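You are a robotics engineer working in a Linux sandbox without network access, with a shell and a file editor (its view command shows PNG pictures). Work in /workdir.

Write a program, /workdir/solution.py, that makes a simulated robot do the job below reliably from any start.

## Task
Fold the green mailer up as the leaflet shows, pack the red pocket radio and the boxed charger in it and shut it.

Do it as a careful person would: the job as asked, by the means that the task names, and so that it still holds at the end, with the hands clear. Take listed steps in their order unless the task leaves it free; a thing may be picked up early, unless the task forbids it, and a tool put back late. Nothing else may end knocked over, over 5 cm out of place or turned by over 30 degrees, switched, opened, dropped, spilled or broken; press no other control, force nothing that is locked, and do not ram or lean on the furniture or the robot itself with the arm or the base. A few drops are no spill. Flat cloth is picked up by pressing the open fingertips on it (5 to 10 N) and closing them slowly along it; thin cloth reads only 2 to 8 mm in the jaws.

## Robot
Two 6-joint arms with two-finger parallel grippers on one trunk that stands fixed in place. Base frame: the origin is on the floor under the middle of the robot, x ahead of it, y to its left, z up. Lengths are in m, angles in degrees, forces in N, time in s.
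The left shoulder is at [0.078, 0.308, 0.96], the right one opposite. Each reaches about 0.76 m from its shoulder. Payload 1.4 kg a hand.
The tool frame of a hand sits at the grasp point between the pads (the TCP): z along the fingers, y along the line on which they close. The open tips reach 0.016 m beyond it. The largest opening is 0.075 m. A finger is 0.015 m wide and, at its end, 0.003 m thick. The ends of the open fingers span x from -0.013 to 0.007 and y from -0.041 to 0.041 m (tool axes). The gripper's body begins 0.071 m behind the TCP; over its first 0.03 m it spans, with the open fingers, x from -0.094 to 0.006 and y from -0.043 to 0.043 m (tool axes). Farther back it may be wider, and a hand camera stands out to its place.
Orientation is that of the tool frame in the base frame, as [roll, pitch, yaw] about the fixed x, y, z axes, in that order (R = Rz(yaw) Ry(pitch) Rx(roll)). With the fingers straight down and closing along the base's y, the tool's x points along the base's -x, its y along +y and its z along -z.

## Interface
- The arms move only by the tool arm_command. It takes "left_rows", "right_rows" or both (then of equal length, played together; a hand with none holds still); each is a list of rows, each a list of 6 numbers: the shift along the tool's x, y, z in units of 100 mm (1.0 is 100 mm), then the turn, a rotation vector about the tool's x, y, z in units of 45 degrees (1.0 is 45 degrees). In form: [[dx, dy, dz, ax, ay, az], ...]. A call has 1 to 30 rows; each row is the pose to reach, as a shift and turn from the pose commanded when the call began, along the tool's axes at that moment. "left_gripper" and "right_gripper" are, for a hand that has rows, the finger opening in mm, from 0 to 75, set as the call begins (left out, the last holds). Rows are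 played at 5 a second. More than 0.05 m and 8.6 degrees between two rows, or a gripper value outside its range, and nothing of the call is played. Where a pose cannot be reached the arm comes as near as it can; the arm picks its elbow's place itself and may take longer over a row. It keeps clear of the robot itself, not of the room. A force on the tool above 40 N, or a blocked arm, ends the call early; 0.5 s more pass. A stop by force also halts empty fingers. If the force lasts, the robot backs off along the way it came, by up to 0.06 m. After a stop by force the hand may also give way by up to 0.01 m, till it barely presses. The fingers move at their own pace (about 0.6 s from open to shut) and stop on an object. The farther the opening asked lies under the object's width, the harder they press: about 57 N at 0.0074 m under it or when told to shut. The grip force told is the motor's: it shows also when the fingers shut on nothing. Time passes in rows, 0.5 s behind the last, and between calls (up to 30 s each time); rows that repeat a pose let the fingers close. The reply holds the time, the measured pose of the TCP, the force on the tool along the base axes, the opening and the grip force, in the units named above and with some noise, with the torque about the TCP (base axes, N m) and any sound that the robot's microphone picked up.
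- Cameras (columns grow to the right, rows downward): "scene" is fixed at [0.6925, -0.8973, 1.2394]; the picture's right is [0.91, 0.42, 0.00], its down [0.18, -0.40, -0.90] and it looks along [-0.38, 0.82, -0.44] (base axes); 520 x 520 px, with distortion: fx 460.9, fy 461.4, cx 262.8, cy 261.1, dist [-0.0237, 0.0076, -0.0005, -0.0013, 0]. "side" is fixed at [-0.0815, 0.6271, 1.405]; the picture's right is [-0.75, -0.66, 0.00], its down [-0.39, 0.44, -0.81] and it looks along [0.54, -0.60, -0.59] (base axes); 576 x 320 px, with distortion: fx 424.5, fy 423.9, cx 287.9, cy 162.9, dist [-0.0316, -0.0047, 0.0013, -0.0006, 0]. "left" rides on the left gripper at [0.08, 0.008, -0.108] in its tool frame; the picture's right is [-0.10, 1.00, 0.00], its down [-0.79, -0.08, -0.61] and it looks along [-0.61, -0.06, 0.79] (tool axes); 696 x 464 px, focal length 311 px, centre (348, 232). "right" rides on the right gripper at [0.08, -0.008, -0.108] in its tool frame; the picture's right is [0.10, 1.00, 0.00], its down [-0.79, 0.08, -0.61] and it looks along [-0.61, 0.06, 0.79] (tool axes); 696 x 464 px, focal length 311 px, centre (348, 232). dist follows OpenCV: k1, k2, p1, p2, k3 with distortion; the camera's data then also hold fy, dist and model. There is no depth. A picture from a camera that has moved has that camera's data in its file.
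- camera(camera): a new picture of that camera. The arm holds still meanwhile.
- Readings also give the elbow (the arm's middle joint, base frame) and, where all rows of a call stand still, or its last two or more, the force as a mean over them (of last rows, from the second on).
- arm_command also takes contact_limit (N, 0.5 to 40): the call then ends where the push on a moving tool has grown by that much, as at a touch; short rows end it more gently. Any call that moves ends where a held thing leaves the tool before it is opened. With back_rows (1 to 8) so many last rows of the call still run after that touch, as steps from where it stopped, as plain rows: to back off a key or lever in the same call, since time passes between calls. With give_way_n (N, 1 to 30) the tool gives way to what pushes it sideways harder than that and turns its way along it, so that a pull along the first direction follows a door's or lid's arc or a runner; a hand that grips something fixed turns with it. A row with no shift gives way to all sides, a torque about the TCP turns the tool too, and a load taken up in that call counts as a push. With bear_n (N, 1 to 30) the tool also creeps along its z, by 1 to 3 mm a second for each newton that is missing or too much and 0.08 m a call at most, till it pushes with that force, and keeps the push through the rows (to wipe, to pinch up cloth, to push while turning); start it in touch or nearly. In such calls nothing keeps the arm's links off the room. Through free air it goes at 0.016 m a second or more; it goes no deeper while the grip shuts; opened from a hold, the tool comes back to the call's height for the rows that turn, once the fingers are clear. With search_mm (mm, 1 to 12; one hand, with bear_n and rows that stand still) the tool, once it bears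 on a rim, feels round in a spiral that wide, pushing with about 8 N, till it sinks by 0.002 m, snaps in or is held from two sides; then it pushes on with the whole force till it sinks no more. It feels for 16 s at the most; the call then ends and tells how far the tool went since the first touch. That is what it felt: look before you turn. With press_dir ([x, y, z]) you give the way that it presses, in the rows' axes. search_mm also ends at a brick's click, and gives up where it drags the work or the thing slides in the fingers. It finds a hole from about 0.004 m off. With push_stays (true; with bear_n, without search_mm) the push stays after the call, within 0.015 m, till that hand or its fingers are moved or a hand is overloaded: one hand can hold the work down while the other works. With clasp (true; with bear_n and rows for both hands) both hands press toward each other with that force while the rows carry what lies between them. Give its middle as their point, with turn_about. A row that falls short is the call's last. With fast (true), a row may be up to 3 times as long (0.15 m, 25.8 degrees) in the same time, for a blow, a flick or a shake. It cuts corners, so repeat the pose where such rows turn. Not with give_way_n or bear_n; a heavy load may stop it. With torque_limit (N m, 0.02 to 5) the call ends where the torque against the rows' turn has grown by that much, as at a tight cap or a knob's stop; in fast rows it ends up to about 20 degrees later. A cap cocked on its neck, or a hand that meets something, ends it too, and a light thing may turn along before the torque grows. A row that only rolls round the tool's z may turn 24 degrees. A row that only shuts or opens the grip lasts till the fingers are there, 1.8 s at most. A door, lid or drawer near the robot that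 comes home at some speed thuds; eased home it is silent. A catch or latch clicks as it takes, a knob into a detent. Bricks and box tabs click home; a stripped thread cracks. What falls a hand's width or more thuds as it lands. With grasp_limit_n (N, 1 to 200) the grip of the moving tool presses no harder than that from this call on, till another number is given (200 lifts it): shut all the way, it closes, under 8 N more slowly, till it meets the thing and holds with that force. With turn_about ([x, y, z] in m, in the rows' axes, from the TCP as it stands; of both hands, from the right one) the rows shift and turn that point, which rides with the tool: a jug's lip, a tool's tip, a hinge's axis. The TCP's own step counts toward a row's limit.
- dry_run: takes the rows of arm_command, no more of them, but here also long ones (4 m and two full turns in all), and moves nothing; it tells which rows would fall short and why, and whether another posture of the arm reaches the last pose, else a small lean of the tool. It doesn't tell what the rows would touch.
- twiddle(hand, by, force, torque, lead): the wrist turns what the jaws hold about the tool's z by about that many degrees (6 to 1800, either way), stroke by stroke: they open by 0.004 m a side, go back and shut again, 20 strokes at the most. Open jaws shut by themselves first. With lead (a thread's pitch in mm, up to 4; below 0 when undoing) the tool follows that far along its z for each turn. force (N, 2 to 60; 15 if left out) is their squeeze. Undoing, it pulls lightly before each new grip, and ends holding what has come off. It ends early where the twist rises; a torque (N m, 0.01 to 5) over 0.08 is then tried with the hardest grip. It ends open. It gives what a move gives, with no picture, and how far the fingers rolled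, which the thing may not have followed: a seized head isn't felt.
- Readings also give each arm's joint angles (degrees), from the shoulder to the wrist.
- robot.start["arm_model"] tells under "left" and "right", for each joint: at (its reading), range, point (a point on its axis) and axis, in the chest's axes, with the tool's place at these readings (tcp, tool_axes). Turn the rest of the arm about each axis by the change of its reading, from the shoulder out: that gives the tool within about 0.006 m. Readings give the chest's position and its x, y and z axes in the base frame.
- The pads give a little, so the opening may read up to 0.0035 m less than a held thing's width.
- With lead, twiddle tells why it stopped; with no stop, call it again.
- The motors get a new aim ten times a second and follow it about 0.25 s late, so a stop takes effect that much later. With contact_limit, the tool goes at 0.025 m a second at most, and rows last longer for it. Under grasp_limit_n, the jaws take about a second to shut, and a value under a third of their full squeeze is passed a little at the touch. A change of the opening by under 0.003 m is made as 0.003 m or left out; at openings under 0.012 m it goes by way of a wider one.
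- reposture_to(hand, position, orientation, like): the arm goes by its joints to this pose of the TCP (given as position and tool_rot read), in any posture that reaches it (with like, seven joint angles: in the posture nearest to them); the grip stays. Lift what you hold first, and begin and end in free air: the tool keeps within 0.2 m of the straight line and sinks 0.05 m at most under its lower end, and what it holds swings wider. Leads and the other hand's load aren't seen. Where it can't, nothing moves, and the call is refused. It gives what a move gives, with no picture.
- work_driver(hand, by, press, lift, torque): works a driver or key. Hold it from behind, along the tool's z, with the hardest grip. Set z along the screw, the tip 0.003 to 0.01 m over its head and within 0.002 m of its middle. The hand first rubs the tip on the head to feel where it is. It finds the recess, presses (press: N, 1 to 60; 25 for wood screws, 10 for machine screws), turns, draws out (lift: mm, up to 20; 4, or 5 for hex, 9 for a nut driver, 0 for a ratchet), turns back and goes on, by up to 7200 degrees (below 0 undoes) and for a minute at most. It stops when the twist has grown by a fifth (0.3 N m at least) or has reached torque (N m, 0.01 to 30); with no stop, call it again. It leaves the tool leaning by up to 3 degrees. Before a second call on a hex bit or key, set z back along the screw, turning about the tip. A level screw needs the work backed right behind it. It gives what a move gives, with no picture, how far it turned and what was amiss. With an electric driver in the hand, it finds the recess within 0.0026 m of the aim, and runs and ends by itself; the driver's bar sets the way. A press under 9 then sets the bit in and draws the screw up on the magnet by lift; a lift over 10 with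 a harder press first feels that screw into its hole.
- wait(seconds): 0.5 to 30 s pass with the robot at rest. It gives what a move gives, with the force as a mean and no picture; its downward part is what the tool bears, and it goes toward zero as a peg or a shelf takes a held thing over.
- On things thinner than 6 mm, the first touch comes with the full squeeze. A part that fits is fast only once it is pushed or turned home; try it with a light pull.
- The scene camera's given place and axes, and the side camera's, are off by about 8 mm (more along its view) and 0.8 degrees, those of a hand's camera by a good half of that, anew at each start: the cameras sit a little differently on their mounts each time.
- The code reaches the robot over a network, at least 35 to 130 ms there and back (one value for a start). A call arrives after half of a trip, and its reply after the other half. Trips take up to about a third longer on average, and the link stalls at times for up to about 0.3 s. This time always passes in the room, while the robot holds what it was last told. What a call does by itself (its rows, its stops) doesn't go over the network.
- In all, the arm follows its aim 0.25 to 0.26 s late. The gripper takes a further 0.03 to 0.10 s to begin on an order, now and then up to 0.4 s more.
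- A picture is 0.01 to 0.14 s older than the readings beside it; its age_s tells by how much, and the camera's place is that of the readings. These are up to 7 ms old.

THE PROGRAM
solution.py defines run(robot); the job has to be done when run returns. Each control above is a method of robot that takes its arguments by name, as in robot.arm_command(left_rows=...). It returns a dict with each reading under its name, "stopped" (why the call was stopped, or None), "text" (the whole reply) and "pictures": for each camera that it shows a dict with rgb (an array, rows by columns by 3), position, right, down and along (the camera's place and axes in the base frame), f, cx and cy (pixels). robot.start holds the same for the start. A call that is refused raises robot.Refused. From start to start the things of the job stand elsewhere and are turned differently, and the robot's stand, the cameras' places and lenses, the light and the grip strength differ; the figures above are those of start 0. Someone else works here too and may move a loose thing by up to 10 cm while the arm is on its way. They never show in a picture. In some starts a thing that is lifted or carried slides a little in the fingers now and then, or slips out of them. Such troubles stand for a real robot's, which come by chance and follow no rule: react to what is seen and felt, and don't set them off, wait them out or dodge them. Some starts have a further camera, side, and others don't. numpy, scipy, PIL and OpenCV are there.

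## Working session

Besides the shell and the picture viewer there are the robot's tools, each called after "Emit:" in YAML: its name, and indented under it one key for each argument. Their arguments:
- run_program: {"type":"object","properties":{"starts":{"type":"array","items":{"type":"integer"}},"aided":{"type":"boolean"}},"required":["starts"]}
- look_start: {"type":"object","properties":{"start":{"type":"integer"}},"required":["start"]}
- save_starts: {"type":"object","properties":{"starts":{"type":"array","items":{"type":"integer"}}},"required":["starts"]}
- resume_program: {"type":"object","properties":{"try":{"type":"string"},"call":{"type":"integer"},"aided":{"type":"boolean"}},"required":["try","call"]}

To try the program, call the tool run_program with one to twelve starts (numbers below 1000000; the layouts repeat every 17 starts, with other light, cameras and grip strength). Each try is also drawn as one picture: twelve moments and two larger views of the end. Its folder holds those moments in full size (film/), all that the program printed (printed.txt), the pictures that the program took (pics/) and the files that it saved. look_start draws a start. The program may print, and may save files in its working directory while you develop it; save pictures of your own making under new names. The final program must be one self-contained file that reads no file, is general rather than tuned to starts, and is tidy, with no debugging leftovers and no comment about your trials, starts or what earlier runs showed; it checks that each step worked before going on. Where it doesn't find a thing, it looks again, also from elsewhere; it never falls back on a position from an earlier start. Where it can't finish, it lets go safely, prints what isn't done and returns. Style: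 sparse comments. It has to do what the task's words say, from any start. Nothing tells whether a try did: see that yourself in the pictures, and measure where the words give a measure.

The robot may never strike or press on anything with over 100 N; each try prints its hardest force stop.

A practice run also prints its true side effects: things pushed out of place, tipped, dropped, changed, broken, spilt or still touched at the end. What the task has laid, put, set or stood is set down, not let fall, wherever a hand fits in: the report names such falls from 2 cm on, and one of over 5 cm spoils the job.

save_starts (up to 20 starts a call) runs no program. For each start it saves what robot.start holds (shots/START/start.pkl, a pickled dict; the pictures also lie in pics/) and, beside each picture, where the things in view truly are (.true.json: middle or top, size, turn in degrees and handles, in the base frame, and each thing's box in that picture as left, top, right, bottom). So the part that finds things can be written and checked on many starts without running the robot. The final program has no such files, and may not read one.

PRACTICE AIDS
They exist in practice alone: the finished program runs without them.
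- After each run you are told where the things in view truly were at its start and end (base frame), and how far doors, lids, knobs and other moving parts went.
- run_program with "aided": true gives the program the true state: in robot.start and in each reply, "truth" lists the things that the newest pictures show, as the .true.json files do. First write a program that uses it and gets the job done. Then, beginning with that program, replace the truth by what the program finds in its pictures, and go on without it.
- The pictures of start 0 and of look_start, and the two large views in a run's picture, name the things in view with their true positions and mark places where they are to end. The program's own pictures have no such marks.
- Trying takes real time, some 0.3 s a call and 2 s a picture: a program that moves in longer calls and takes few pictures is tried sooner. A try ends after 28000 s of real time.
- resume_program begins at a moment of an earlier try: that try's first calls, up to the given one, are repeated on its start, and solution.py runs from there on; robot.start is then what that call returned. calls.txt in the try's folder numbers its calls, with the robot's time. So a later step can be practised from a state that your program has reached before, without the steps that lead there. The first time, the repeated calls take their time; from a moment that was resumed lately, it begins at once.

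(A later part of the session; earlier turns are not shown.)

Emit:
run_program:
  starts: [40,43,45,49,50,47,51,52,53,59,65,61]
  aided: true

```text
start 40: the program ran to its end; ended at 1093 s after 603 calls; force stops 0; side effects: none; picture: runs/087_start40/film.png
truly, at the start (base frame, m): green mailer middle [0.548, -0.133, 0.741], turned 53.0 degrees; red pocket radio middle [0.703, -0.307, 0.749], turned -6.0 degrees; green mailer inside top [0.545, -0.13, 0.743], turned 53.0 degrees; boxed charger middle [0.511, 0.251, 0.748], turned 159.0 degrees; green mailer tuck flap middle [0.361, 0.01, 0.741], turned to -0.0 degrees (shut 90.0, open 0.0); green mailer lid middle [0.421, -0.036, 0.741], turned to -0.0 degrees (shut 90.0, open 0.0); green mailer right lid wing middle [0.484, 0.046, 0.741], turned to 0.0 degrees (shut 90.0, open 0.0); green mailer left back ear middle [0.417, -0.174, 0.741], turned to 0.0 degrees (shut 90.0, open 0.0); green mailer left lid wing middle [0.358, -0.118, 0.741], turned to 0.0 degrees (shut 90.0, open 0.0); green mailer left inner wall middle [0.435, -0.281, 0.741], turned to -0.0 degrees (shut 90.0, open 0.0); green mailer left wall top middle [0.454, -0.256, 0.741], turned to -0.0 degrees (shut 90.0, open 0.0); green mailer left outer wall middle [0.474, -0.23, 0.741], turned to -0.0 degrees (shut 90.0, open 0.0); green mailer back wall middle [0.484, -0.084, 0.741], turned to -0.0 degrees (shut 90.0, open 0.0); green mailer right back ear middle [0.553, 0.004, 0.741], turned to 0.0 degrees (shut 90.0, open 0.0); green mailer left front ear middle [0.543, -0.27, 0.741], turned to -0.0 degrees (shut 90.0, open 0.0); green mailer right outer wall middle [0.622, -0.036, 0.741], turned to -0.0 degrees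 (shut 90.0, open 0.0)
truly, at the end (base frame, m): green mailer middle [0.375, -0.038, 0.741], turned -90.0 degrees; red pocket radio middle [0.381, -0.026, 0.752], turned 90.0 degrees; green mailer inside top [0.379, -0.038, 0.743], turned -90.0 degrees; boxed charger middle [0.379, -0.05, 0.769], turned 90.0 degrees; green mailer right wall top middle [0.375, -0.128, 0.799], turned to 94.5 degrees (shut 90.0, open 0.0); green mailer right front ear middle [0.346, -0.128, 0.769], turned to 89.4 degrees (shut 90.0, open 0.0); green mailer right outer wall middle [0.375, -0.132, 0.771], turned to 89.5 degrees (shut 90.0, open 0.0); green mailer right inner wall middle [0.375, -0.124, 0.771], turned to 84.8 degrees (shut 90.0, open 0.0); green mailer right lid wing middle [0.376, -0.12, 0.776], turned to 89.9 degrees (shut 90.0, open 0.0); green mailer right back ear middle [0.403, -0.128, 0.769], turned to 89.5 degrees (shut 90.0, open 0.0); green mailer left wall top middle [0.375, 0.052, 0.799], turned to 94.7 degrees (shut 90.0, open 0.0); green mailer left front ear middle [0.345, 0.052, 0.769], turned to 89.4 degrees (shut 90.0, open 0.0); green mailer left outer wall middle [0.375, 0.056, 0.771], turned to 89.6 degrees (shut 90.0, open 0.0); green mailer left inner wall middle [0.375, 0.048, 0.771], turned to 84.6 degrees (shut 90.0, open 0.0); green mailer left lid wing middle [0.376, 0.044, 0.776], turned to 89.9 degrees (shut 90.0, open 0.0); green mailer left back ear middle [0.403, 0.052, 0.769], turned to 89.5 degrees (shut 90.0, open 0.0)
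truly, parts that move: green mailer tuck flap turns from 90 (shut) to 0 (open) degrees: -0 at the start, -1.1 to 118.5 on the way, 88.2 at the end; green mailer lid turns from 90 (shut) to 0 (open) degrees: -0 at the start, -3.4 to 91.4 on the way, 91.4 at the end; green mailer right lid wing turns from 90 (shut) to 0 (open) degrees: 0 at the start, 0 to 170.1 on the way, 89.9 at the end; green mailer left back ear turns from 90 (shut) to 0 (open) degrees: 0 at the start, -25.2 to 154.8 on the way, 89.5 at the end; green mailer left lid wing turns from 90 (shut) to 0 (open) degrees: 0 at the start, 0 to 166.5 on the way, 89.9 at the end; green mailer left inner wall turns from 90 (shut) to 0 (open) degrees: -0 at the start, -1.5 to 109.2 on the way, 84.6 at the end; green mailer left wall top turns from 90 (shut) to 0 (open) degrees: -0 at the start, -0.1 to 99.5 on the way, 94.7 at the end; green mailer left outer wall turns from 90 (shut) to 0 (open) degrees: -0 at the start, -0.1 to 90.4 on the way, 89.6 at the end
DONE 603 1523

start 43: the program ran to its end; ended at 1151 s after 533 calls; force stops 0; side effects: none; picture: runs/087_start43/film.png
truly, at the start (base frame, m): green mailer middle [0.449, 0.108, 0.741], turned -98.0 degrees; red pocket radio middle [0.499, -0.193, 0.749], turned 2.0 degrees; green mailer inside top [0.452, 0.108, 0.743], turned -98.0 degrees; boxed charger middle [0.429, 0.379, 0.748], turned 170.0 degrees; green mailer left front ear middle [0.386, 0.23, 0.741], turned to -0.0 degrees (shut 90.0, open 0.0); green mailer left wall top middle [0.47, 0.262, 0.741], turned to -0.0 degrees (shut 90.0, open 0.0); green mailer left inner wall middle [0.474, 0.293, 0.741], turned to -0.0 degrees (shut 90.0, open 0.0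); green mailer left outer wall middle [0.465, 0.23, 0.741], turned to -0.0 degrees (shut 90.0, open 0.0); green mailer front wall middle [0.369, 0.119, 0.741], turned to 0.0 degrees (shut 90.0, open 0.0); green mailer left back ear middle [0.542, 0.209, 0.741], turned to 0.0 degrees (shut 90.0, open 0.0); green mailer back wall middle [0.528, 0.097, 0.741], turned to -0.0 degrees (shut 90.0, open 0.0); green mailer left lid wing middle [0.621, 0.188, 0.741], turned to 0.0 degrees (shut 90.0, open 0.0); green mailer right front ear middle [0.355, 0.008, 0.741], turned to -0.0 degrees (shut 90.0, open 0.0); green mailer right outer wall middle [0.432, -0.013, 0.741], turned to -0.0 degrees (shut 90.0, open 0.0); green mailer lid middle [0.606, 0.086, 0.741], turned to -0.0 degrees (shut 90.0, open 0.0); leaflet middle [0.7, 0.446, 0.873], turned -92.0 degrees
truly, at the end (base frame, m): green mailer middle [0.373, -0.03, 0.741], turned -90.0 degrees; red pocket radio middle [0.381, -0.02, 0.752], turned 90.0 degrees; green mailer inside top [0.377, -0.03, 0.743], turned -90.0 degrees; boxed charger middle [0.429, 0.379, 0.748], turned 170.0 degrees; green mailer left lid wing middle [0.428, 0.073, 0.85], turned to -1.4 degrees (shut 90.0, open 0.0); green mailer left wall top middle [0.373, 0.06, 0.799], turned to 94.7 degrees (shut 90.0, open 0.0); green mailer left outer wall middle [0.373, 0.063, 0.771], turned to 89.5 degrees (shut 90.0, open 0.0); green mailer left inner wall middle [0.373, 0.056, 0.771], turned to 84.5 degrees (shut 90.0, open 0.0); green mailer left back ear middle [0.403, 0.06, 0.769], turned to 89.4 degrees (shut 90.0, open 0.0); green mailer left front ear middle [0.344, 0.06, 0.769], turned to 89.4 degrees (shut 90.0, open 0.0); green mailer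 tuck flap middle [0.43, -0.03, 0.925], turned to -1.1 degrees (shut 90.0, open 0.0); green mailer lid middle [0.427, -0.03, 0.849], turned to -1.1 degrees (shut 90.0, open 0.0); green mailer back wall middle [0.425, -0.03, 0.771], turned to 89.4 degrees (shut 90.0, open 0.0); green mailer front wall middle [0.322, -0.03, 0.77], turned to 89.6 degrees (shut 90.0, open 0.0); green mailer right wall top middle [0.373, -0.12, 0.799], turned to 94.4 degrees (shut 90.0, open 0.0); green mailer right lid wing middle [0.427, -0.133, 0.85], turned to -1.3 degrees (shut 90.0, open 0.0)
truly, parts that move: green mailer left front ear turns from 90 (shut) to 0 (open) degrees: -0 at the start, -25.3 to 167.7 on the way, 89.4 at the end; green mailer left wall top turns from 90 (shut) to 0 (open) degrees: -0 at the start, -0.1 to 99.5 on the way, 94.7 at the end; green mailer left inner wall turns from 90 (shut) to 0 (open) degrees: -0 at the start, -0.6 to 107.3 on the way, 84.5 at the end; green mailer left outer wall turns from 90 (shut) to 0 (open) degrees: -0 at the start, -0 to 90.4 on the way, 89.5 at the end; green mailer front wall turns from 90 (shut) to 0 (open) degrees: 0 at the start, 0 to 145.8 on the way, 89.6 at the end; green mailer left back ear turns from 90 (shut) to 0 (open) degrees: 0 at the start, -25.9 to 156.8 on the way, 89.4 at the end; green mailer back wall turns from 90 (shut) to 0 (open) degrees: -0 at the start, -0 to 148.5 on the way, 89.4 at the end; green mailer left lid wing turns from 90 (shut) to 0 (open) degrees: 0 at the start, -1.6 to 0 on the way, -1.4 at the end
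#533 TROUBLE in packing: the radio is not to be seen

start 45: the program ran to its end; ended at 1083 s after 605 calls; force stops 0; side effects: none; picture: runs/087_start45/film.png
truly, at the start (base frame, m): green mailer middle [0.42, -0.029, 0.741], turned -69.0 degrees; red pocket radio middle [0.452, -0.304, 0.749], turned 5.0 degrees; green mailer inside top [0.424, -0.028, 0.743], turned -69.0 degrees; boxed charger middle [0.394, 0.233, 0.748], turned -154.0 degrees; green mailer left wall top middle [0.364, 0.115, 0.741], turned to -0.0 degrees (shut 90.0, open 0.0); green mailer left inner wall middle [0.352, 0.144, 0.741], turned to -0.0 degrees (shut 90.0, open 0.0); green mailer left front ear middle [0.306, 0.046, 0.741], turned to -0.0 degrees (shut 90.0, open 0.0); green mailer left outer wall middle [0.376, 0.085, 0.741], turned to -0.0 degrees (shut 90.0, open 0.0); green mailer left back ear middle [0.453, 0.104, 0.741], turned to 0.0 degrees (shut 90.0, open 0.0); green mailer front wall middle [0.346, -0.059, 0.741], turned to 0.0 degrees (shut 90.0, open 0.0); green mailer back wall middle [0.496, 0.0, 0.741], turned to -0.0 degrees (shut 90.0, open 0.0); green mailer left lid wing middle [0.531, 0.125, 0.741], turned to 0.0 degrees (shut 90.0, open 0.0); green mailer lid middle [0.569, 0.029, 0.741], turned to -0.0 degrees (shut 90.0, open 0.0); green mailer right front ear middle [0.388, -0.163, 0.741], turned to -0.0 degrees (shut 90.0, open 0.0); green mailer right outer wall middle [0.465, -0.143, 0.741], turned to -0.0 degrees (shut 90.0, open 0.0); green mailer right back ear middle [0.535, -0.105, 0.741], turned to 0.0 degrees (shut 90.0, open 0.0)
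truly, at the end (base frame, m): green mailer middle [0.371, -0.032, 0.741], turned -89.0 degrees; red pocket radio middle [0.379, -0.025, 0.752], turned 90.0 degrees; green mailer inside top [0.375, -0.032, 0.743], turned -89.0 degrees; boxed charger middle [0.38, -0.048, 0.769], turned 90.0 degrees; green mailer right wall top middle [0.373, -0.123, 0.799], turned to 94.8 degrees (shut 90.0, open 0.0); green mailer right front ear middle [0.343, -0.123, 0.769], turned to 89.4 degrees (shut 90.0, open 0.0); green mailer right outer wall middle [0.373, -0.126, 0.771], turned to 89.5 degrees (shut 90.0, open 0.0); green mailer right inner wall middle [0.373, -0.119, 0.771], turned to 84.4 degrees (shut 90.0, open 0.0); green mailer right lid wing middle [0.374, -0.114, 0.776], turned to 91.5 degrees (shut 90.0, open 0.0); green mailer right back ear middle [0.401, -0.122, 0.769], turned to 89.5 degrees (shut 90.0, open 0.0); leaflet middle [0.66, 0.366, 0.873], turned -82.0 degrees; green mailer left wall top middle [0.369, 0.058, 0.799], turned to 94.8 degrees (shut 90.0, open 0.0); green mailer left front ear middle [0.34, 0.057, 0.769], turned to 89.4 degrees (shut 90.0, open 0.0); green mailer left outer wall middle [0.369, 0.061, 0.771], turned to 89.5 degrees (shut 90.0, open 0.0); green mailer left inner wall middle [0.369, 0.054, 0.771], turned to 84.5 degrees (shut 90.0, open 0.0); green mailer left lid wing middle [0.37, 0.049, 0.776], turned to 91.6 degrees (shut 90.0, open 0.0)
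truly, parts that move: green mailer left wall top turns from 90 (shut) to 0 (open) degrees: -0 at the start, -0 to 95.3 on the way, 94.8 at the end; green mailer left inner wall turns from 90 (shut) to 0 (open) degrees: -0 at the start, -0.7 to 109.3 on the way, 84.5 at the end; green mailer left front ear turns from 90 (shut) to 0 (open) degrees: -0 at the start, -21.7 to 171 on the way, 89.4 at the end; green mailer left outer wall turns from 90 (shut) to 0 (open) degrees: -0 at the start, -0 to 90.4 on the way, 89.5 at the end; green mailer left back ear turns from 90 (shut) to 0 (open) degrees: 0 at the start, -22.6 to 154.2 on the way, 89.5 at the end; green mailer front wall turns from 90 (shut) to 0 (open) degrees: 0 at the start, 0 to 144.5 on the way, 89.1 at the end; green mailer back wall turns from 90 (shut) to 0 (open) degrees: -0 at the start, -0 to 147.4 on the way, 91.3 at the end; green mailer left lid wing turns from 90 (shut) to 0 (open) degrees: 0 at the start, 0 to 169.8 on the way, 91.6 at the end
DONE 605 1552

start 49: the program ran to its end; ended at 1146 s after 607 calls; force stops 0; side effects: none; picture: runs/087_start49/film.png
truly, at the start (base frame, m): green mailer middle [0.492, -0.008, 0.741], turned 162.0 degrees; red pocket radio middle [0.48, -0.429, 0.749], turned 24.0 degrees; green mailer inside top [0.491, -0.012, 0.743], turned 162.0 degrees; boxed charger middle [0.46, 0.198, 0.748], turned -79.0 degrees; leaflet middle [0.654, 0.356, 0.873], turned -96.0 degrees; green mailer tuck flap middle [0.419, -0.231, 0.741], turned to -0.0 degrees (shut 90.0, open 0.0); green mailer right front ear middle [0.41, 0.102, 0.741], turned to -0.0 degrees (shut 90.0, open 0.0); green mailer right inner wall middle [0.315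, 0.05, 0.741], turned to -0.0 degrees (shut 90.0, open 0.0)
truly, at the end (base frame, m): green mailer middle [0.385, -0.032, 0.741], turned -92.0 degrees; red pocket radio middle [0.392, -0.027, 0.752], turned 87.0 degrees; green mailer inside top [0.389, -0.032, 0.743], turned -92.0 degrees; boxed charger middle [0.391, -0.045, 0.769], turned 88.0 degrees; green mailer right wall top middle [0.382, -0.122, 0.799], turned to 94.8 degrees (shut 90.0, open 0.0); green mailer right front ear middle [0.353, -0.121, 0.769], turned to 89.4 degrees (shut 90.0, open 0.0); green mailer right outer wall middle [0.382, -0.125, 0.771], turned to 89.5 degrees (shut 90.0, open 0.0); green mailer right inner wall middle [0.382, -0.118, 0.771], turned to 84.5 degrees (shut 90.0, open 0.0); green mailer right lid wing middle [0.384, -0.114, 0.776], turned to 90.3 degrees (shut 90.0, open 0.0); green mailer right back ear middle [0.411, -0.123, 0.769], turned to 89.5 degrees (shut 90.0, open 0.0); leaflet middle [0.654, 0.356, 0.873], turned -96.0 degrees; green mailer left wall top middle [0.388, 0.058, 0.799], turned to 94.0 degrees (shut 90.0, open 0.0); green mailer left front ear middle [0.359, 0.059, 0.769], turned to 89.4 degrees (shut 90.0, open 0.0); green mailer left outer wall middle [0.389, 0.062, 0.771], turned to 89.5 degrees (shut 90.0, open 0.0); green mailer left inner wall middle [0.388, 0.054, 0.771], turned to 85.3 degrees (shut 90.0, open 0.0); green mailer left lid wing middle [0.389, 0.049, 0.776], turned to 92.1 degrees (shut 90.0, open 0.0)
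truly, parts that move: green mailer tuck flap turns from 90 (shut) to 0 (open) degrees: -0 at the start, -1.3 to 112.5 on the way, 88 at the end; green mailer right front ear turns from 90 (shut) to 0 (open) degrees: -0 at the start, -25.1 to 170.6 on the way, 89.4 at the end; green mailer right inner wall turns from 90 (shut) to 0 (open) degrees: -0 at the start, -1.5 to 108.7 on the way, 84.5 at the end; green mailer right lid wing turns from 90 (shut) to 0 (open) degrees: 0 at the start, 0 to 168.5 on the way, 90.3 at the end; green mailer lid turns from 90 (shut) to 0 (open) degrees: -0 at the start, -4.4 to 91.5 on the way, 91.5 at the end; green mailer left lid wing turns from 90 (shut) to 0 (open) degrees: 0 at the start, -1 to 171 on the way, 92.1 at the end; green mailer right back ear turns from 90 (shut) to 0 (open) degrees: 0 at the start, -22.5 to 157.1 on the way, 89.5 at the end; green mailer back wall turns from 90 (shut) to 0 (open) degrees: -0 at the start, -0 to 147.3 on the way, 91.2 at the end
#52 MISSED charger w0.3 dz34.5
#463 MISSED charger w0.0 dz-2.2
DONE 607 1581

start 50: the program ran to its end; ended at 1095 s after 592 calls; force stops 0; side effects: none; picture: runs/087_start50/film.png
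truly, at the start (base frame, m): green mailer middle [0.465, 0.009, 0.741], turned 61.0 degrees; red pocket radio middle [0.582, -0.351, 0.749], turned -176.0 degrees; green mailer inside top [0.461, 0.011, 0.743], turned 61.0 degrees; boxed charger middle [0.462, 0.285, 0.748], turned 22.0 degrees; green mailer lid middle [0.325, 0.087, 0.741], turned to -0.0 degrees (shut 90.0, open 0.0); green mailer tuck flap middle [0.26, 0.123, 0.741], turned to -0.0 degrees (shut 90.0, open 0.0); green mailer right lid wing middle [0.375, 0.177, 0.741], turned to 0.0 degrees (shut 90.0, open 0.0); green mailer back wall middle [0.394, 0.049, 0.741], turned to -0.0 degrees (shut 90.0, open 0.0); green mailer left lid wing middle [0.275, -0.003, 0.741], turned to 0.0 degrees (shut 90.0, open 0.0); green mailer right back ear middle [0.45, 0.146, 0.741], turned to 0.0 degrees (shut 90.0, open 0.0); green mailer left back ear middle [0.341, -0.05, 0.741], turned to 0.0 degrees (shut 90.0, open 0.0); green mailer right outer wall middle [0.524, 0.116, 0.741], turned to -0.0 degrees (shut 90.0, open 0.0); green mailer right wall top middle [0.54, 0.145, 0.741], turned to -0.0 degrees (shut 90.0, open 0.0); green mailer left outer wall middle [0.405, -0.098, 0.741], turned to -0.0 degrees (shut 90.0, open 0.0); green mailer right inner wall middle [0.555, 0.172, 0.741], turned to -0.0 degrees (shut 90.0, open 0.0); green mailer left wall top middle [0.389, -0.126, 0.741], turned to -0.0 degrees (shut 90.0, open 0.0)
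truly, at the end (base frame, m): green mailer middle [0.373, -0.041, 0.741], turned -90.0 degrees; red pocket radio middle [0.381, -0.032, 0.752], turned -90.0 degrees; green mailer inside top [0.377, -0.041, 0.743], turned -90.0 degrees; boxed charger middle [0.383, -0.052, 0.769], turned -90.0 degrees; green mailer right wall top middle [0.374, -0.131, 0.799], turned to 94.8 degrees (shut 90.0, open 0.0); green mailer right front ear middle [0.345, -0.131, 0.769], turned to 89.4 degrees (shut 90.0, open 0.0); green mailer right outer wall middle [0.374, -0.134, 0.771], turned to 89.6 degrees (shut 90.0, open 0.0); green mailer right inner wall middle [0.374, -0.127, 0.771], turned to 84.5 degrees (shut 90.0, open 0.0); green mailer right lid wing middle [0.375, -0.123, 0.776], turned to 90.3 degrees (shut 90.0, open 0.0); green mailer right back ear middle [0.402, -0.131, 0.769], turned to 89.5 degrees (shut 90.0, open 0.0); green mailer left wall top middle [0.373, 0.049, 0.799], turned to 94.6 degrees (shut 90.0, open 0.0); green mailer left front ear middle [0.343, 0.049, 0.769], turned to 89.4 degrees (shut 90.0, open 0.0); green mailer left outer wall middle [0.373, 0.053, 0.771], turned to 89.5 degrees (shut 90.0, open 0.0); green mailer left inner wall middle [0.373, 0.045, 0.771], turned to 84.7 degrees (shut 90.0, open 0.0); green mailer left lid wing middle [0.374, 0.04, 0.776], turned to 93.7 degrees (shut 90.0, open 0.0); green mailer left back ear middle [0.401, 0.049, 0.769], turned to 89.5 degrees (shut 90.0, open 0.0)
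truly, parts that move: green mailer lid turns from 90 (shut) to 0 (open) degrees: -0 at the start, -2.6 to 91.3 on the way, 91.3 at the end; green mailer tuck flap turns from 90 (shut) to 0 (open) degrees: -0 at the start, -1.2 to 129.4 on the way, 88.2 at the end; green mailer right lid wing turns from 90 (shut) to 0 (open) degrees: 0 at the start, -2.5 to 170.7 on the way, 90.3 at the end; green mailer back wall turns from 90 (shut) to 0 (open) degrees: -0 at the start, -0 to 148.1 on the way, 91.3 at the end; green mailer left lid wing turns from 90 (shut) to 0 (open) degrees: 0 at the start, -1.7 to 172 on the way, 93.7 at the end; green mailer right back ear turns from 90 (shut) to 0 (open) degrees: 0 at the start, -24.6 to 154.1 on the way, 89.5 at the end; green mailer left back ear turns from 90 (shut) to 0 (open) degrees: 0 at the start, -24.6 to 156.4 on the way, 89.5 at the end; green mailer right outer wall turns from 90 (shut) to 0 (open) degrees: -0 at the start, -0 to 90.4 on the way, 89.6 at the end
DONE 592 1562

start 47: the program ran to its end; ended at 1027 s after 551 calls; force stops 0; side effects: none; picture: runs/087_start47/film.png
truly, at the start (base frame, m): green mailer middle [0.395, -0.043, 0.741], turned 150.0 degrees; red pocket radio middle [0.375, -0.462, 0.749], turned -123.0 degrees; green mailer inside top [0.393, -0.046, 0.743], turned 150.0 degrees; boxed charger middle [0.438, 0.331, 0.748], turned -108.0 degrees; green mailer lid middle [0.314, -0.181, 0.741], turned to -0.0 degrees (shut 90.0, open 0.0); green mailer tuck flap middle [0.276, -0.245, 0.741], turned to -0.0 degrees (shut 90.0, open 0.0); green mailer right inner wall middle [0.234, 0.051, 0.741], turned to -0.0 degrees (shut 90.0, open 0.0); green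 mailer right wall top middle [0.261, 0.035, 0.741], turned to -0.0 degrees (shut 90.0, open 0.0); green mailer left lid wing middle [0.403, -0.233, 0.741], turned to 0.0 degrees (shut 90.0, open 0.0); green mailer right outer wall middle [0.289, 0.019, 0.741], turned to -0.0 degrees (shut 90.0, open 0.0); green mailer right front ear middle [0.338, 0.082, 0.741], turned to -0.0 degrees (shut 90.0, open 0.0); green mailer back wall middle [0.354, -0.113, 0.741], turned to -0.0 degrees (shut 90.0, open 0.0); green mailer left back ear middle [0.452, -0.168, 0.741], turned to 0.0 degrees (shut 90.0, open 0.0); green mailer right lid wing middle [0.225, -0.129, 0.741], turned to 0.0 degrees (shut 90.0, open 0.0); green mailer right back ear middle [0.258, -0.054, 0.741], turned to 0.0 degrees (shut 90.0, open 0.0); green mailer front wall middle [0.436, 0.026, 0.741], turned to 0.0 degrees (shut 90.0, open 0.0)
truly, at the end (base frame, m): green mailer middle [0.369, -0.033, 0.741], turned -89.0 degrees; red pocket radio middle [0.375, -0.027, 0.752], turned -91.0 degrees; green mailer inside top [0.373, -0.033, 0.743], turned -89.0 degrees; boxed charger middle [0.375, -0.046, 0.769], turned -90.0 degrees; green mailer right wall top middle [0.37, -0.124, 0.799], turned to 94.7 degrees (shut 90.0, open 0.0); green mailer right front ear middle [0.341, -0.124, 0.769], turned to 89.4 degrees (shut 90.0, open 0.0); green mailer right outer wall middle [0.37, -0.127, 0.771], turned to 89.6 degrees (shut 90.0, open 0.0); green mailer right inner wall middle [0.37, -0.12, 0.771], turned to 84.5 degrees (shut 90.0, open 0.0); leaflet middle [0.624, 0.35, 0.873], turned -90.0 degrees; green mailer right lid wing middle [0.371, -0.115, 0.776], turned to 91.7 degrees (shut 90.0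, open 0.0); green mailer left wall top middle [0.368, 0.057, 0.799], turned to 94.6 degrees (shut 90.0, open 0.0); green mailer left front ear middle [0.338, 0.056, 0.769], turned to 89.4 degrees (shut 90.0, open 0.0); green mailer left outer wall middle [0.368, 0.06, 0.771], turned to 89.5 degrees (shut 90.0, open 0.0); green mailer left inner wall middle [0.368, 0.053, 0.771], turned to 84.6 degrees (shut 90.0, open 0.0); green mailer left lid wing middle [0.369, 0.048, 0.776], turned to 91.0 degrees (shut 90.0, open 0.0); green mailer left back ear middle [0.396, 0.057, 0.769], turned to 89.5 degrees (shut 90.0, open 0.0)
truly, parts that move: green mailer lid turns from 90 (shut) to 0 (open) degrees: -0 at the start, -2.4 to 91.3 on the way, 91.3 at the end; green mailer tuck flap turns from 90 (shut) to 0 (open) degrees: -0 at the start, -1.3 to 125.3 on the way, 88.2 at the end; green mailer right inner wall turns from 90 (shut) to 0 (open) degrees: -0 at the start, -1.9 to 109.5 on the way, 84.5 at the end; green mailer right wall top turns from 90 (shut) to 0 (open) degrees: -0 at the start, -0 to 99.4 on the way, 94.7 at the end; green mailer left lid wing turns from 90 (shut) to 0 (open) degrees: 0 at the start, -0.3 to 169.8 on the way, 91 at the end; green mailer right outer wall turns from 90 (shut) to 0 (open) degrees: -0 at the start, -0 to 90.4 on the way, 89.6 at the end; green mailer right front ear turns from 90 (shut) to 0 (open) degrees: -0 at the start, -23.4 to 170.1 on the way, 89.4 at the end; green mailer back wall turns from 90 (shut) to 0 (open) degrees: -0 at the start, -0 to 148.6 on the way, 91.3 at the end
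DONE 551 1467

start 51: the program ran to its end; ended at 1134 s after 620 calls; force stops 0; side effects: none; picture: runs/087_start51/film.png
truly, at the start (base frame, m): green mailer middle [0.472, -0.105, 0.741], turned -95.0 degrees; red pocket radio middle [0.547, -0.313, 0.749], turned 49.0 degrees; green mailer inside top [0.476, -0.105, 0.743], turned -95.0 degrees; boxed charger middle [0.362, 0.16, 0.748], turned -160.0 degrees; green mailer right front ear middle [0.384, -0.21, 0.741], turned to -0.0 degrees (shut 90.0, open 0.0); green mailer right inner wall middle [0.457, -0.29, 0.741], turned to -0.0 degrees (shut 90.0, open 0.0); green mailer right wall top middle [0.459, -0.259, 0.741], turned to -0.0 degrees (shut 90.0, open 0.0); green mailer right outer wall middle [0.462, -0.227, 0.741], turned to -0.0 degrees (shut 90.0, open 0.0); green mailer front wall middle [0.392, -0.098, 0.741], turned to 0.0 degrees (shut 90.0, open 0.0); green mailer right back ear middle [0.542, -0.223, 0.741], turned to 0.0 degrees (shut 90.0, open 0.0); leaflet middle [0.622, 0.309, 0.873], turned -87.0 degrees; green mailer back wall middle [0.553, -0.111, 0.741], turned to -0.0 degrees (shut 90.0, open 0.0); green mailer right lid wing middle [0.623, -0.221, 0.741], turned to 0.0 degrees (shut 90.0, open 0.0); green mailer left front ear middle [0.403, 0.014, 0.741], turned to -0.0 degrees (shut 90.0, open 0.0); green mailer left outer wall middle [0.482, 0.017, 0.741], turned to -0.0 degrees (shut 90.0, open 0.0); green mailer lid middle [0.631, -0.118, 0.741], turned to -0.0 degrees (shut 90.0, open 0.0)
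truly, at the end (base frame, m): green mailer middle [0.351, -0.032, 0.741], turned -89.0 degrees; red pocket radio middle [0.359, -0.02, 0.752], turned 90.0 degrees; green mailer inside top [0.355, -0.032, 0.743], turned -89.0 degrees; boxed charger middle [0.357, -0.047, 0.769], turned 91.0 degrees; green mailer right wall top middle [0.353, -0.123, 0.799], turned to 94.8 degrees (shut 90.0, open 0.0); green mailer right front ear middle [0.324, -0.123, 0.769], turned to 89.4 degrees (shut 90.0, open 0.0); green mailer right outer wall middle [0.353, -0.126, 0.771], turned to 89.6 degrees (shut 90.0, open 0.0); green mailer right inner wall middle [0.353, -0.119, 0.771], turned to 84.5 degrees (shut 90.0, open 0.0); green mailer right lid wing middle [0.354, -0.114, 0.776], turned to 91.5 degrees (shut 90.0, open 0.0); green mailer right back ear middle [0.381, -0.122, 0.769], turned to 89.5 degrees (shut 90.0, open 0.0); leaflet middle [0.625, 0.309, 0.873], turned -87.0 degrees; green mailer left wall top middle [0.35, 0.058, 0.799], turned to 94.2 degrees (shut 90.0, open 0.0); green mailer left front ear middle [0.32, 0.057, 0.769], turned to 89.4 degrees (shut 90.0, open 0.0); green mailer left outer wall middle [0.35, 0.061, 0.771], turned to 89.5 degrees (shut 90.0, open 0.0); green mailer left inner wall middle [0.35, 0.054, 0.771], turned to 85.1 degrees (shut 90.0, open 0.0); green mailer left lid wing middle [0.351, 0.05, 0.776], turned to 88.9 degrees (shut 90.0, open 0.0)
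truly, parts that move: green mailer right front ear turns from 90 (shut) to 0 (open) degrees: -0 at the start, -25.7 to 169.6 on the way, 89.4 at the end; green mailer right inner wall turns from 90 (shut) to 0 (open) degrees: -0 at the start, -2.5 to 109.5 on the way, 84.5 at the end; green mailer right wall top turns from 90 (shut) to 0 (open) degrees: -0 at the start, -6.4 to 99.4 on the way, 94.8 at the end; green mailer right outer wall turns from 90 (shut) to 0 (open) degrees: -0 at the start, -0 to 90.4 on the way, 89.6 at the end; green mailer front wall turns from 90 (shut) to 0 (open) degrees: 0 at the start, 0 to 146 on the way, 89.1 at the end; green mailer right back ear turns from 90 (shut) to 0 (open) degrees: 0 at the start, -23.9 to 151.1 on the way, 89.5 at the end; green mailer back wall turns from 90 (shut) to 0 (open) degrees: -0 at the start, -0 to 147.9 on the way, 91.3 at the end; green mailer right lid wing turns from 90 (shut) to 0 (open) degrees: 0 at the start, 0 to 172 on the way, 91.5 at the end
#59 ASTRAY ['left'] [np.float64(1.625694237384181)]
DONE 620 1590

start 52: the program ran to its end; ended at 493 s after 280 calls; force stops 0; side effects: none; picture: runs/087_start52/film.png
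truly, at the start (base frame, m): green mailer middle [0.384, 0.005, 0.741], turned -78.0 degrees; red pocket radio middle [0.618, -0.226, 0.749], turned -123.0 degrees; green mailer inside top [0.388, 0.006, 0.743], turned -78.0 degrees; boxed charger middle [0.407, 0.428, 0.748], turned 91.0 degrees; green mailer left inner wall middle [0.346, 0.187, 0.741], turned to -0.0 degrees (shut 90.0, open 0.0); green mailer left wall top middle [0.352, 0.157, 0.741], turned to -0.0 degrees (shut 90.0, open 0.0); green mailer left outer wall middle [0.359, 0.125, 0.741], turned to -0.0 degrees (shut 90.0, open 0.0); green mailer left front ear middle [0.284, 0.099, 0.741], turned to -0.0 degrees (shut 90.0, open 0.0); green mailer left back ear middle [0.438, 0.131, 0.741], turned to 0.0 degrees (shut 90.0, open 0.0); green mailer left lid wing middle [0.519, 0.139, 0.741], turned to 0.0 degrees (shut 90.0, open 0.0); green mailer front wall middle [0.306, -0.011, 0.741], turned to 0.0 degrees (shut 90.0, open 0.0); green mailer back wall middle [0.463, 0.022, 0.741], turned to -0.0 degrees (shut 90.0, open 0.0); green mailer lid middle [0.54, 0.038, 0.741], turned to -0.0 degrees (shut 90.0, open 0.0); green mailer tuck flap middle [0.614, 0.053, 0.741], turned to -0.0 degrees (shut 90.0, open 0.0); green mailer right front ear middle [0.33, -0.121, 0.741], turned to -0.0 degrees (shut 90.0, open 0.0); green mailer right inner wall middle [0.422, -0.177, 0.741], turned to -0.0 degrees (shut 90.0, open 0.0)
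truly, at the end (base frame, m): green mailer middle [0.384, -0.072, 0.793], turned 171.0 degrees; red pocket radio middle [0.62, -0.227, 0.749], turned -121.0 degrees; green mailer inside top [0.384, -0.074, 0.789], turned 171.0 degrees; boxed charger middle [0.407, 0.428, 0.748], turned 91.0 degrees; green mailer right front ear middle [0.271, -0.064, 0.855], turned to -0.9 degrees (shut 90.0, open 0.0); green mailer front wall middle [0.382, -0.083, 0.856], turned to 77.8 degrees (shut 90.0, open 0.0); green mailer right outer wall middle [0.263, -0.053, 0.793], turned to 0.0 degrees (shut 90.0, open 0.0); green mailer right wall top middle [0.231, -0.048, 0.792], turned to 0.1 degrees (shut 90.0, open 0.0); green mailer right lid wing middle [0.263, -0.177, 0.742], turned to 0.1 degrees (shut 90.0, open 0.0); green mailer right inner wall middle [0.2, -0.043, 0.792], turned to -0.0 degrees (shut 90.0, open 0.0); green mailer right back ear middle [0.267, -0.095, 0.741], turned to -3.7 degrees (shut 90.0, open 0.0); green mailer lid middle [0.365, -0.192, 0.743], turned to 0.5 degrees (shut 90.0, open 0.0); green mailer back wall middle [0.377, -0.115, 0.743], turned to 73.5 degrees (shut 90.0, open 0.0); green mailer tuck flap middle [0.353, -0.267, 0.743], turned to 0.9 degrees (shut 90.0, open 0.0); green mailer left front ear middle [0.493, -0.099, 0.856], turned to -0.9 degrees (shut 90.0, open 0.0); green mailer left lid wing middle [0.467, -0.209, 0.743], turned to 0.0 degrees (shut 90.0, open 0.0)
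truly, parts that move: green mailer left inner wall turns from 90 (shut) to 0 (open) degrees: -0 at the start, -0 to -0 on the way, 0 at the end; green mailer left wall top turns from 90 (shut) to 0 (open) degrees: -0 at the start, -0 to -0 on the way, -0 at the end; green mailer left outer wall turns from 90 (shut) to 0 (open) degrees: -0 at the start, -0 to 1.2 on the way, 0.1 at the end; green mailer left front ear turns from 90 (shut) to 0 (open) degrees: -0 at the start, -14.4 to -0 on the way, -0.9 at the end; green mailer left back ear turns from 90 (shut) to 0 (open) degrees: 0 at the start, -17.9 to 0 on the way, -5.7 at the end; green mailer left lid wing turns from 90 (shut) to 0 (open) degrees: 0 at the start, 0 to 0 on the way, 0 at the end; green mailer front wall turns from 90 (shut) to 0 (open) degrees: 0 at the start, 0 to 141.7 on the way, 77.8 at the end; green mailer back wall turns from 90 (shut) to 0 (open) degrees: -0 at the start, -0 to 145.4 on the way, 73.5 at the end
  #269 left hand out of reach, approached as far as the arm can: row 11 (row 11: the arm would meet the other arm; sh
#280 TROUBLE in the front and back walls: the mailer is not seen in the shape that it should have

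start 53: the program ran to its end; ended at 1177 s after 627 calls; force stops 0; side effects: none; picture: runs/087_start53/film.png
truly, at the start (base frame, m): green mailer middle [0.351, -0.083, 0.741], turned -95.0 degrees; red pocket radio middle [0.433, -0.367, 0.749], turned -132.0 degrees; green mailer inside top [0.355, -0.084, 0.743], turned -95.0 degrees; boxed charger middle [0.308, 0.205, 0.748], turned 44.0 degrees; green mailer left front ear middle [0.282, 0.035, 0.741], turned to -0.0 degrees (shut 90.0, open 0.0); green mailer left outer wall middle [0.362, 0.039, 0.741], turned to -0.0 degrees (shut 90.0, open 0.0); green mailer front wall middle [0.271, -0.076, 0.741], turned to 0.0 degrees (shut 90.0, open 0.0); green mailer left wall top middle [0.364, 0.071, 0.741], turned to -0.0 degrees (shut 90.0, open 0.0); green mailer left inner wall middle [0.367, 0.102, 0.741], turned to -0.0 degrees (shut 90.0, open 0.0); green mailer left back ear middle [0.439, 0.022, 0.741], turned to 0.0 degrees (shut 90.0, open 0.0); green mailer back wall middle [0.431, -0.09, 0.741], turned to -0.0 degrees (shut 90.0, open 0.0); green mailer right front ear middle [0.263, -0.189, 0.741], turned to -0.0 degrees (shut 90.0, open 0.0); green mailer right outer wall middle [0.34, -0.205, 0.741], turned to -0.0 degrees (shut 90.0, open 0.0); green mailer left lid wing middle [0.519, 0.006, 0.741], turned to 0.0 degrees (shut 90.0, open 0.0); green mailer lid middle [0.51, -0.097, 0.741], turned to -0.0 degrees (shut 90.0, open 0.0); green mailer right wall top middle [0.338, -0.238, 0.741], turned to -0.0 degrees (shut 90.0, open 0.0)
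truly, at the end (base frame, m): green mailer middle [0.363, -0.03, 0.741], turned -91.0 degrees; red pocket radio middle [0.372, -0.017, 0.752], turned -92.0 degrees; green mailer inside top [0.367, -0.03, 0.743], turned -91.0 degrees; boxed charger middle [0.369, -0.043, 0.769], turned -92.0 degrees; leaflet middle [0.582, 0.316, 0.873], turned -90.0 degrees; green mailer right wall top middle [0.361, -0.12, 0.799], turned to 94.8 degrees (shut 90.0, open 0.0); green mailer right front ear middle [0.331, -0.12, 0.769], turned to 89.4 degrees (shut 90.0, open 0.0); green mailer right outer wall middle [0.361, -0.124, 0.771], turned to 89.6 degrees (shut 90.0, open 0.0); green mailer right inner wall middle [0.361, -0.117, 0.771], turned to 84.5 degrees (shut 90.0, open 0.0); green mailer right lid wing middle [0.362, -0.112, 0.776], turned to 90.5 degrees (shut 90.0, open 0.0); green mailer right back ear middle [0.389, -0.121, 0.769], turned to 89.5 degrees (shut 90.0, open 0.0); green mailer left wall top middle [0.365, 0.06, 0.799], turned to 94.5 degrees (shut 90.0, open 0.0); green mailer left front ear middle [0.336, 0.061, 0.769], turned to 89.4 degrees (shut 90.0, open 0.0); green mailer left outer wall middle [0.365, 0.063, 0.771], turned to 89.5 degrees (shut 90.0, open 0.0); green mailer left inner wall middle [0.365, 0.056, 0.771], turned to 84.7 degrees (shut 90.0, open 0.0); green mailer left lid wing middle [0.366, 0.051, 0.776], turned to 91.7 degrees (shut 90.0, open 0.0)
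truly, parts that move: green mailer left front ear turns from 90 (shut) to 0 (open) degrees: -0 at the start, -28.7 to 171.9 on the way, 89.4 at the end; green mailer left outer wall turns from 90 (shut) to 0 (open) degrees: -0 at the start, -0.1 to 90.4 on the way, 89.5 at the end; green mailer front wall turns from 90 (shut) to 0 (open) degrees: 0 at the start, -0.6 to 147.4 on the way, 89.2 at the end; green mailer left wall top turns from 90 (shut) to 0 (open) degrees: -0 at the start, -0.7 to 99.1 on the way, 94.5 at the end; green mailer left inner wall turns from 90 (shut) to 0 (open) degrees: -0 at the start, -1.9 to 108.3 on the way, 84.7 at the end; green mailer left back ear turns from 90 (shut) to 0 (open) degrees: 0 at the start, -24.6 to 154.5 on the way, 89.5 at the end; green mailer back wall turns from 90 (shut) to 0 (open) degrees: -0 at the start, -0 to 148.1 on the way, 91.3 at the end; green mailer right front ear turns from 90 (shut) to 0 (open) degrees: -0 at the start, -28.7 to 171.9 on the way, 89.4 at the end
#157 AGAIN the creases of the front and back walls do not bend
DONE 627 1612

start 59: the program ran to its end; ended at 1125 s after 613 calls; force stops 0; side effects: none; picture: runs/087_start59/film.png
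truly, at the start (base frame, m): green mailer middle [0.349, -0.028, 0.741], turned 20.0 degrees; red pocket radio middle [0.359, -0.21, 0.749], turned -178.0 degrees; green mailer inside top [0.348, -0.025, 0.743], turned 20.0 degrees; boxed charger middle [0.275, 0.481, 0.748], turned -109.0 degrees; green mailer front wall middle [0.376, -0.104, 0.741], turned to 0.0 degrees (shut 90.0, open 0.0); green mailer left front ear middle [0.27, -0.141, 0.741], turned to -0.0 degrees (shut 90.0, open 0.0); green mailer left outer wall middle [0.234, -0.07, 0.741], turned to -0.0 degrees (shut 90.0, open 0.0); green mailer left wall top middle [0.203, -0.081, 0.741], turned to -0.0 degrees (shut 90.0, open 0.0); green mailer left inner wall middle [0.174, -0.091, 0.741], turned to -0.0 degrees (shut 90.0, open 0.0); green mailer left back ear middle [0.217, 0.008, 0.741], turned to 0.0 degrees (shut 90.0, open 0.0); green mailer back wall middle [0.322, 0.048, 0.741], turned to -0.0 degrees (shut 90.0, open 0.0); green mailer right front ear middle [0.482, -0.065, 0.741], turned to -0.0 degrees (shut 90.0, open 0.0); green mailer right outer wall middle [0.464, 0.013, 0.741], turned to -0.0 degrees (shut 90.0, open 0.0); green mailer right back ear middle [0.428, 0.084, 0.741], turned to 0.0 degrees (shut 90.0, open 0.0); leaflet middle [0.574, 0.5, 0.873], turned -90.0 degrees; green mailer left lid wing middle [0.198, 0.087, 0.741], turned to 0.0 degrees (shut 90.0, open 0.0)
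truly, at the end (base frame, m): green mailer middle [0.364, -0.034, 0.741], turned -89.0 degrees; red pocket radio middle [0.372, -0.027, 0.752], turned -90.0 degrees; green mailer inside top [0.368, -0.034, 0.743], turned -89.0 degrees; boxed charger middle [0.368, -0.049, 0.769], turned 90.0 degrees; leaflet middle [0.574, 0.5, 0.873], turned -90.0 degrees; green mailer right wall top middle [0.366, -0.125, 0.799], turned to 94.7 degrees (shut 90.0, open 0.0); green mailer right front ear middle [0.336, -0.125, 0.769], turned to 89.4 degrees (shut 90.0, open 0.0); green mailer right outer wall middle [0.366, -0.128, 0.771], turned to 89.6 degrees (shut 90.0, open 0.0); green mailer right inner wall middle [0.366, -0.121, 0.771], turned to 84.5 degrees (shut 90.0, open 0.0); green mailer right lid wing middle [0.367, -0.116, 0.776], turned to 92.3 degrees (shut 90.0, open 0.0); green mailer right back ear middle [0.394, -0.124, 0.769], turned to 89.5 degrees (shut 90.0, open 0.0); green mailer left wall top middle [0.362, 0.056, 0.799], turned to 94.7 degrees (shut 90.0, open 0.0); green mailer left front ear middle [0.333, 0.055, 0.769], turned to 89.4 degrees (shut 90.0, open 0.0); green mailer left outer wall middle [0.362, 0.059, 0.771], turned to 89.6 degrees (shut 90.0, open 0.0); green mailer left inner wall middle [0.362, 0.052, 0.771], turned to 84.6 degrees (shut 90.0, open 0.0); green mailer left lid wing middle [0.363, 0.048, 0.776], turned to 88.9 degrees (shut 90.0, open 0.0)
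truly, parts that move: green mailer front wall turns from 90 (shut) to 0 (open) degrees: 0 at the start, -1.1 to 148.1 on the way, 89.1 at the end; green mailer left front ear turns from 90 (shut) to 0 (open) degrees: -0 at the start, -31.8 to 171.3 on the way, 89.4 at the end; green mailer left outer wall turns from 90 (shut) to 0 (open) degrees: -0 at the start, -0 to 90.4 on the way, 89.6 at the end; green mailer left wall top turns from 90 (shut) to 0 (open) degrees: -0 at the start, -0 to 110.3 on the way, 94.7 at the end; green mailer left inner wall turns from 90 (shut) to 0 (open) degrees: -0 at the start, -1.3 to 109.3 on the way, 84.6 at the end; green mailer left back ear turns from 90 (shut) to 0 (open) degrees: 0 at the start, -24.8 to 158.2 on the way, 89.5 at the end; green mailer back wall turns from 90 (shut) to 0 (open) degrees: -0 at the start, -0 to 148.2 on the way, 91.3 at the end; green mailer right front ear turns from 90 (shut) to 0 (open) degrees: -0 at the start, -31.8 to 168.7 on the way, 89.4 at the end
#52 MISSED radio w0.0 dz33.5
DONE 613 1568

start 65: the program ran to its end; ended at 1077 s after 578 calls; force stops 0; side effects: none; picture: runs/087_start65/film.png
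truly, at the start (base frame, m): green mailer middle [0.422, 0.001, 0.741], turned -152.0 degrees; red pocket radio middle [0.329, -0.261, 0.749], turned 49.0 degrees; green mailer inside top [0.424, -0.003, 0.743], turned -152.0 degrees; boxed charger middle [0.321, 0.424, 0.748], turned 126.0 degrees; green mailer right outer wall middle [0.313, -0.056, 0.741], turned to -0.0 degrees (shut 90.0, open 0.0); green mailer right wall top middle [0.285, -0.071, 0.741], turned to -0.0 degrees (shut 90.0, open 0.0); green mailer right back ear middle [0.359, -0.121, 0.741], turned to 0.0 degrees (shut 90.0, open 0.0); green mailer right inner wall middle [0.257, -0.085, 0.741], turned to -0.0 degrees (shut 90.0, open 0.0); green mailer right front ear middle [0.286, 0.019, 0.741], turned to -0.0 degrees (shut 90.0, open 0.0); green mailer right lid wing middle [0.405, -0.188, 0.741], turned to 0.0 degrees (shut 90.0, open 0.0); green mailer back wall middle [0.459, -0.071, 0.741], turned to -0.0 degrees (shut 90.0, open 0.0); green mailer front wall middle [0.385, 0.072, 0.741], turned to 0.0 degrees (shut 90.0, open 0.0); green mailer lid middle [0.496, -0.14, 0.741], turned to -0.0 degrees (shut 90.0, open 0.0); green mailer tuck flap middle [0.531, -0.207, 0.741], turned to -0.0 degrees (shut 90.0, open 0.0); green mailer left back ear middle [0.558, -0.017, 0.741], turned to 0.0 degrees (shut 90.0, open 0.0); green mailer left outer wall middle [0.531, 0.058, 0.741], turned to -0.0 degrees (shut 90.0, open 0.0)
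truly, at the end (base frame, m): green mailer middle [0.363, -0.03, 0.741], turned -91.0 degrees; red pocket radio middle [0.373, -0.021, 0.752], turned 90.0 degrees; green mailer inside top [0.367, -0.03, 0.743], turned -91.0 degrees; boxed charger middle [0.371, -0.041, 0.769], turned -92.0 degrees; leaflet middle [0.564, 0.42, 0.873], turned -101.0 degrees; green mailer right wall top middle [0.362, -0.12, 0.799], turned to 94.8 degrees (shut 90.0, open 0.0); green mailer right front ear middle [0.332, -0.12, 0.769], turned to 89.4 degrees (shut 90.0, open 0.0); green mailer right outer wall middle [0.362, -0.124, 0.771], turned to 89.5 degrees (shut 90.0, open 0.0); green mailer right inner wall middle [0.362, -0.117, 0.771], turned to 84.5 degrees (shut 90.0, open 0.0); green mailer right lid wing middle [0.363, -0.112, 0.776], turned to 91.2 degrees (shut 90.0, open 0.0); green mailer right back ear middle [0.39, -0.121, 0.769], turned to 89.5 degrees (shut 90.0, open 0.0); green mailer left wall top middle [0.364, 0.06, 0.799], turned to 94.6 degrees (shut 90.0, open 0.0); green mailer left front ear middle [0.334, 0.06, 0.769], turned to 89.4 degrees (shut 90.0, open 0.0); green mailer left outer wall middle [0.364, 0.063, 0.771], turned to 89.5 degrees (shut 90.0, open 0.0); green mailer left inner wall middle [0.364, 0.056, 0.771], turned to 84.7 degrees (shut 90.0, open 0.0); green mailer left lid wing middle [0.365, 0.052, 0.776], turned to 90.0 degrees (shut 90.0, open 0.0)
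truly, parts that move: green mailer right outer wall turns from 90 (shut) to 0 (open) degrees: -0 at the start, -0 to 90.4 on the way, 89.5 at the end; green mailer right wall top turns from 90 (shut) to 0 (open) degrees: -0 at the start, -8.6 to 108.5 on the way, 94.8 at the end; green mailer right back ear turns from 90 (shut) to 0 (open) degrees: 0 at the start, -24.4 to 158.8 on the way, 89.5 at the end; green mailer right inner wall turns from 90 (shut) to 0 (open) degrees: -0 at the start, -1 to 109.4 on the way, 84.5 at the end; green mailer right front ear turns from 90 (shut) to 0 (open) degrees: -0 at the start, -27.4 to 168.8 on the way, 89.4 at the end; green mailer right lid wing turns from 90 (shut) to 0 (open) degrees: 0 at the start, -1 to 172 on the way, 91.2 at the end; green mailer back wall turns from 90 (shut) to 0 (open) degrees: -0 at the start, -0 to 148.1 on the way, 91.3 at the end; green mailer front wall turns from 90 (shut) to 0 (open) degrees: 0 at the start, -0.9 to 146.5 on the way, 89.1 at the end
DONE 578 1531

start 61: the program ran to its end; ended at 1131 s after 606 calls; force stops 0; side effects: none; picture: runs/087_start61/film.png
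truly, at the start (base frame, m): green mailer middle [0.453, -0.157, 0.741], turned -29.0 degrees; red pocket radio middle [0.552, -0.461, 0.749], turned 36.0 degrees; green mailer inside top [0.455, -0.154, 0.743], turned -29.0 degrees; boxed charger middle [0.385, 0.223, 0.748], turned -123.0 degrees; green mailer left inner wall middle [0.29, -0.066, 0.741], turned to -0.0 degrees (shut 90.0, open 0.0); green mailer left wall top middle [0.318, -0.082, 0.741], turned to -0.0 degrees (shut 90.0, open 0.0); green mailer left back ear middle [0.393, -0.033, 0.741], turned to 0.0 degrees (shut 90.0, open 0.0); green mailer left outer wall middle [0.346, -0.097, 0.741], turned to -0.0 degrees (shut 90.0, open 0.0); green mailer left lid wing middle [0.441, 0.033, 0.741], turned to 0.0 degrees (shut 90.0, open 0.0); green mailer left front ear middle [0.316, -0.171, 0.741], turned to -0.0 degrees (shut 90.0, open 0.0); green mailer back wall middle [0.492, -0.087, 0.741], turned to -0.0 degrees (shut 90.0, open 0.0); green mailer lid middle [0.531, -0.018, 0.741], turned to -0.0 degrees (shut 90.0, open 0.0); green mailer tuck flap middle [0.567, 0.048, 0.741], turned to -0.0 degrees (shut 90.0, open 0.0); green mailer front wall middle [0.414, -0.227, 0.741], turned to 0.0 degrees (shut 90.0, open 0.0); green mailer right lid wing middle [0.621, -0.068, 0.741], turned to 0.0 degrees (shut 90.0, open 0.0); green mailer right back ear middle [0.59, -0.143, 0.741], turned to 0.0 degrees (shut 90.0, open 0.0)
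truly, at the end (base frame, m): green mailer middle [0.385, -0.034, 0.741], turned -91.0 degrees; red pocket radio middle [0.392, -0.028, 0.752], turned 89.0 degrees; green mailer inside top [0.389, -0.034, 0.743], turned -91.0 degrees; boxed charger middle [0.392, -0.049, 0.769], turned 89.0 degrees; green mailer right wall top middle [0.383, -0.125, 0.799], turned to 94.8 degrees (shut 90.0, open 0.0); green mailer right front ear middle [0.354, -0.124, 0.769], turned to 89.4 degrees (shut 90.0, open 0.0); green mailer right outer wall middle [0.383, -0.128, 0.771], turned to 89.6 degrees (shut 90.0, open 0.0); green mailer right inner wall middle [0.383, -0.121, 0.771], turned to 84.5 degrees (shut 90.0, open 0.0); green mailer right lid wing middle [0.384, -0.116, 0.776], turned to 90.8 degrees (shut 90.0, open 0.0); green mailer right back ear middle [0.412, -0.125, 0.769], turned to 89.5 degrees (shut 90.0, open 0.0); green mailer left wall top middle [0.387, 0.056, 0.799], turned to 94.6 degrees (shut 90.0, open 0.0); green mailer left front ear middle [0.357, 0.056, 0.769], turned to 89.4 degrees (shut 90.0, open 0.0); green mailer left outer wall middle [0.387, 0.059, 0.771], turned to 89.5 degrees (shut 90.0, open 0.0); leaflet middle [0.68, 0.307, 0.873], turned -91.0 degrees; green mailer left inner wall middle [0.387, 0.052, 0.771], turned to 84.7 degrees (shut 90.0, open 0.0); green mailer left lid wing middle [0.388, 0.047, 0.776], turned to 91.7 degrees (shut 90.0, open 0.0)
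truly, parts that move: green mailer left inner wall turns from 90 (shut) to 0 (open) degrees: -0 at the start, -1.7 to 109.2 on the way, 84.7 at the end; green mailer left wall top turns from 90 (shut) to 0 (open) degrees: -0 at the start, -0 to 99.4 on the way, 94.6 at the end; green mailer left back ear turns from 90 (shut) to 0 (open) degrees: 0 at the start, -22.9 to 155.8 on the way, 89.5 at the end; green mailer left outer wall turns from 90 (shut) to 0 (open) degrees: -0 at the start, -0 to 90.4 on the way, 89.5 at the end; green mailer left lid wing turns from 90 (shut) to 0 (open) degrees: 0 at the start, -0.7 to 169.6 on the way, 91.7 at the end; green mailer left front ear turns from 90 (shut) to 0 (open) degrees: -0 at the start, -22 to 170.9 on the way, 89.4 at the end; green mailer back wall turns from 90 (shut) to 0 (open) degrees: -0 at the start, -0 to 147.5 on the way, 91.3 at the end; green mailer lid turns from 90 (shut) to 0 (open) degrees: -0 at the start, -2.8 to 91.3 on the way, 91.3 at the end
DONE 606 1592
```

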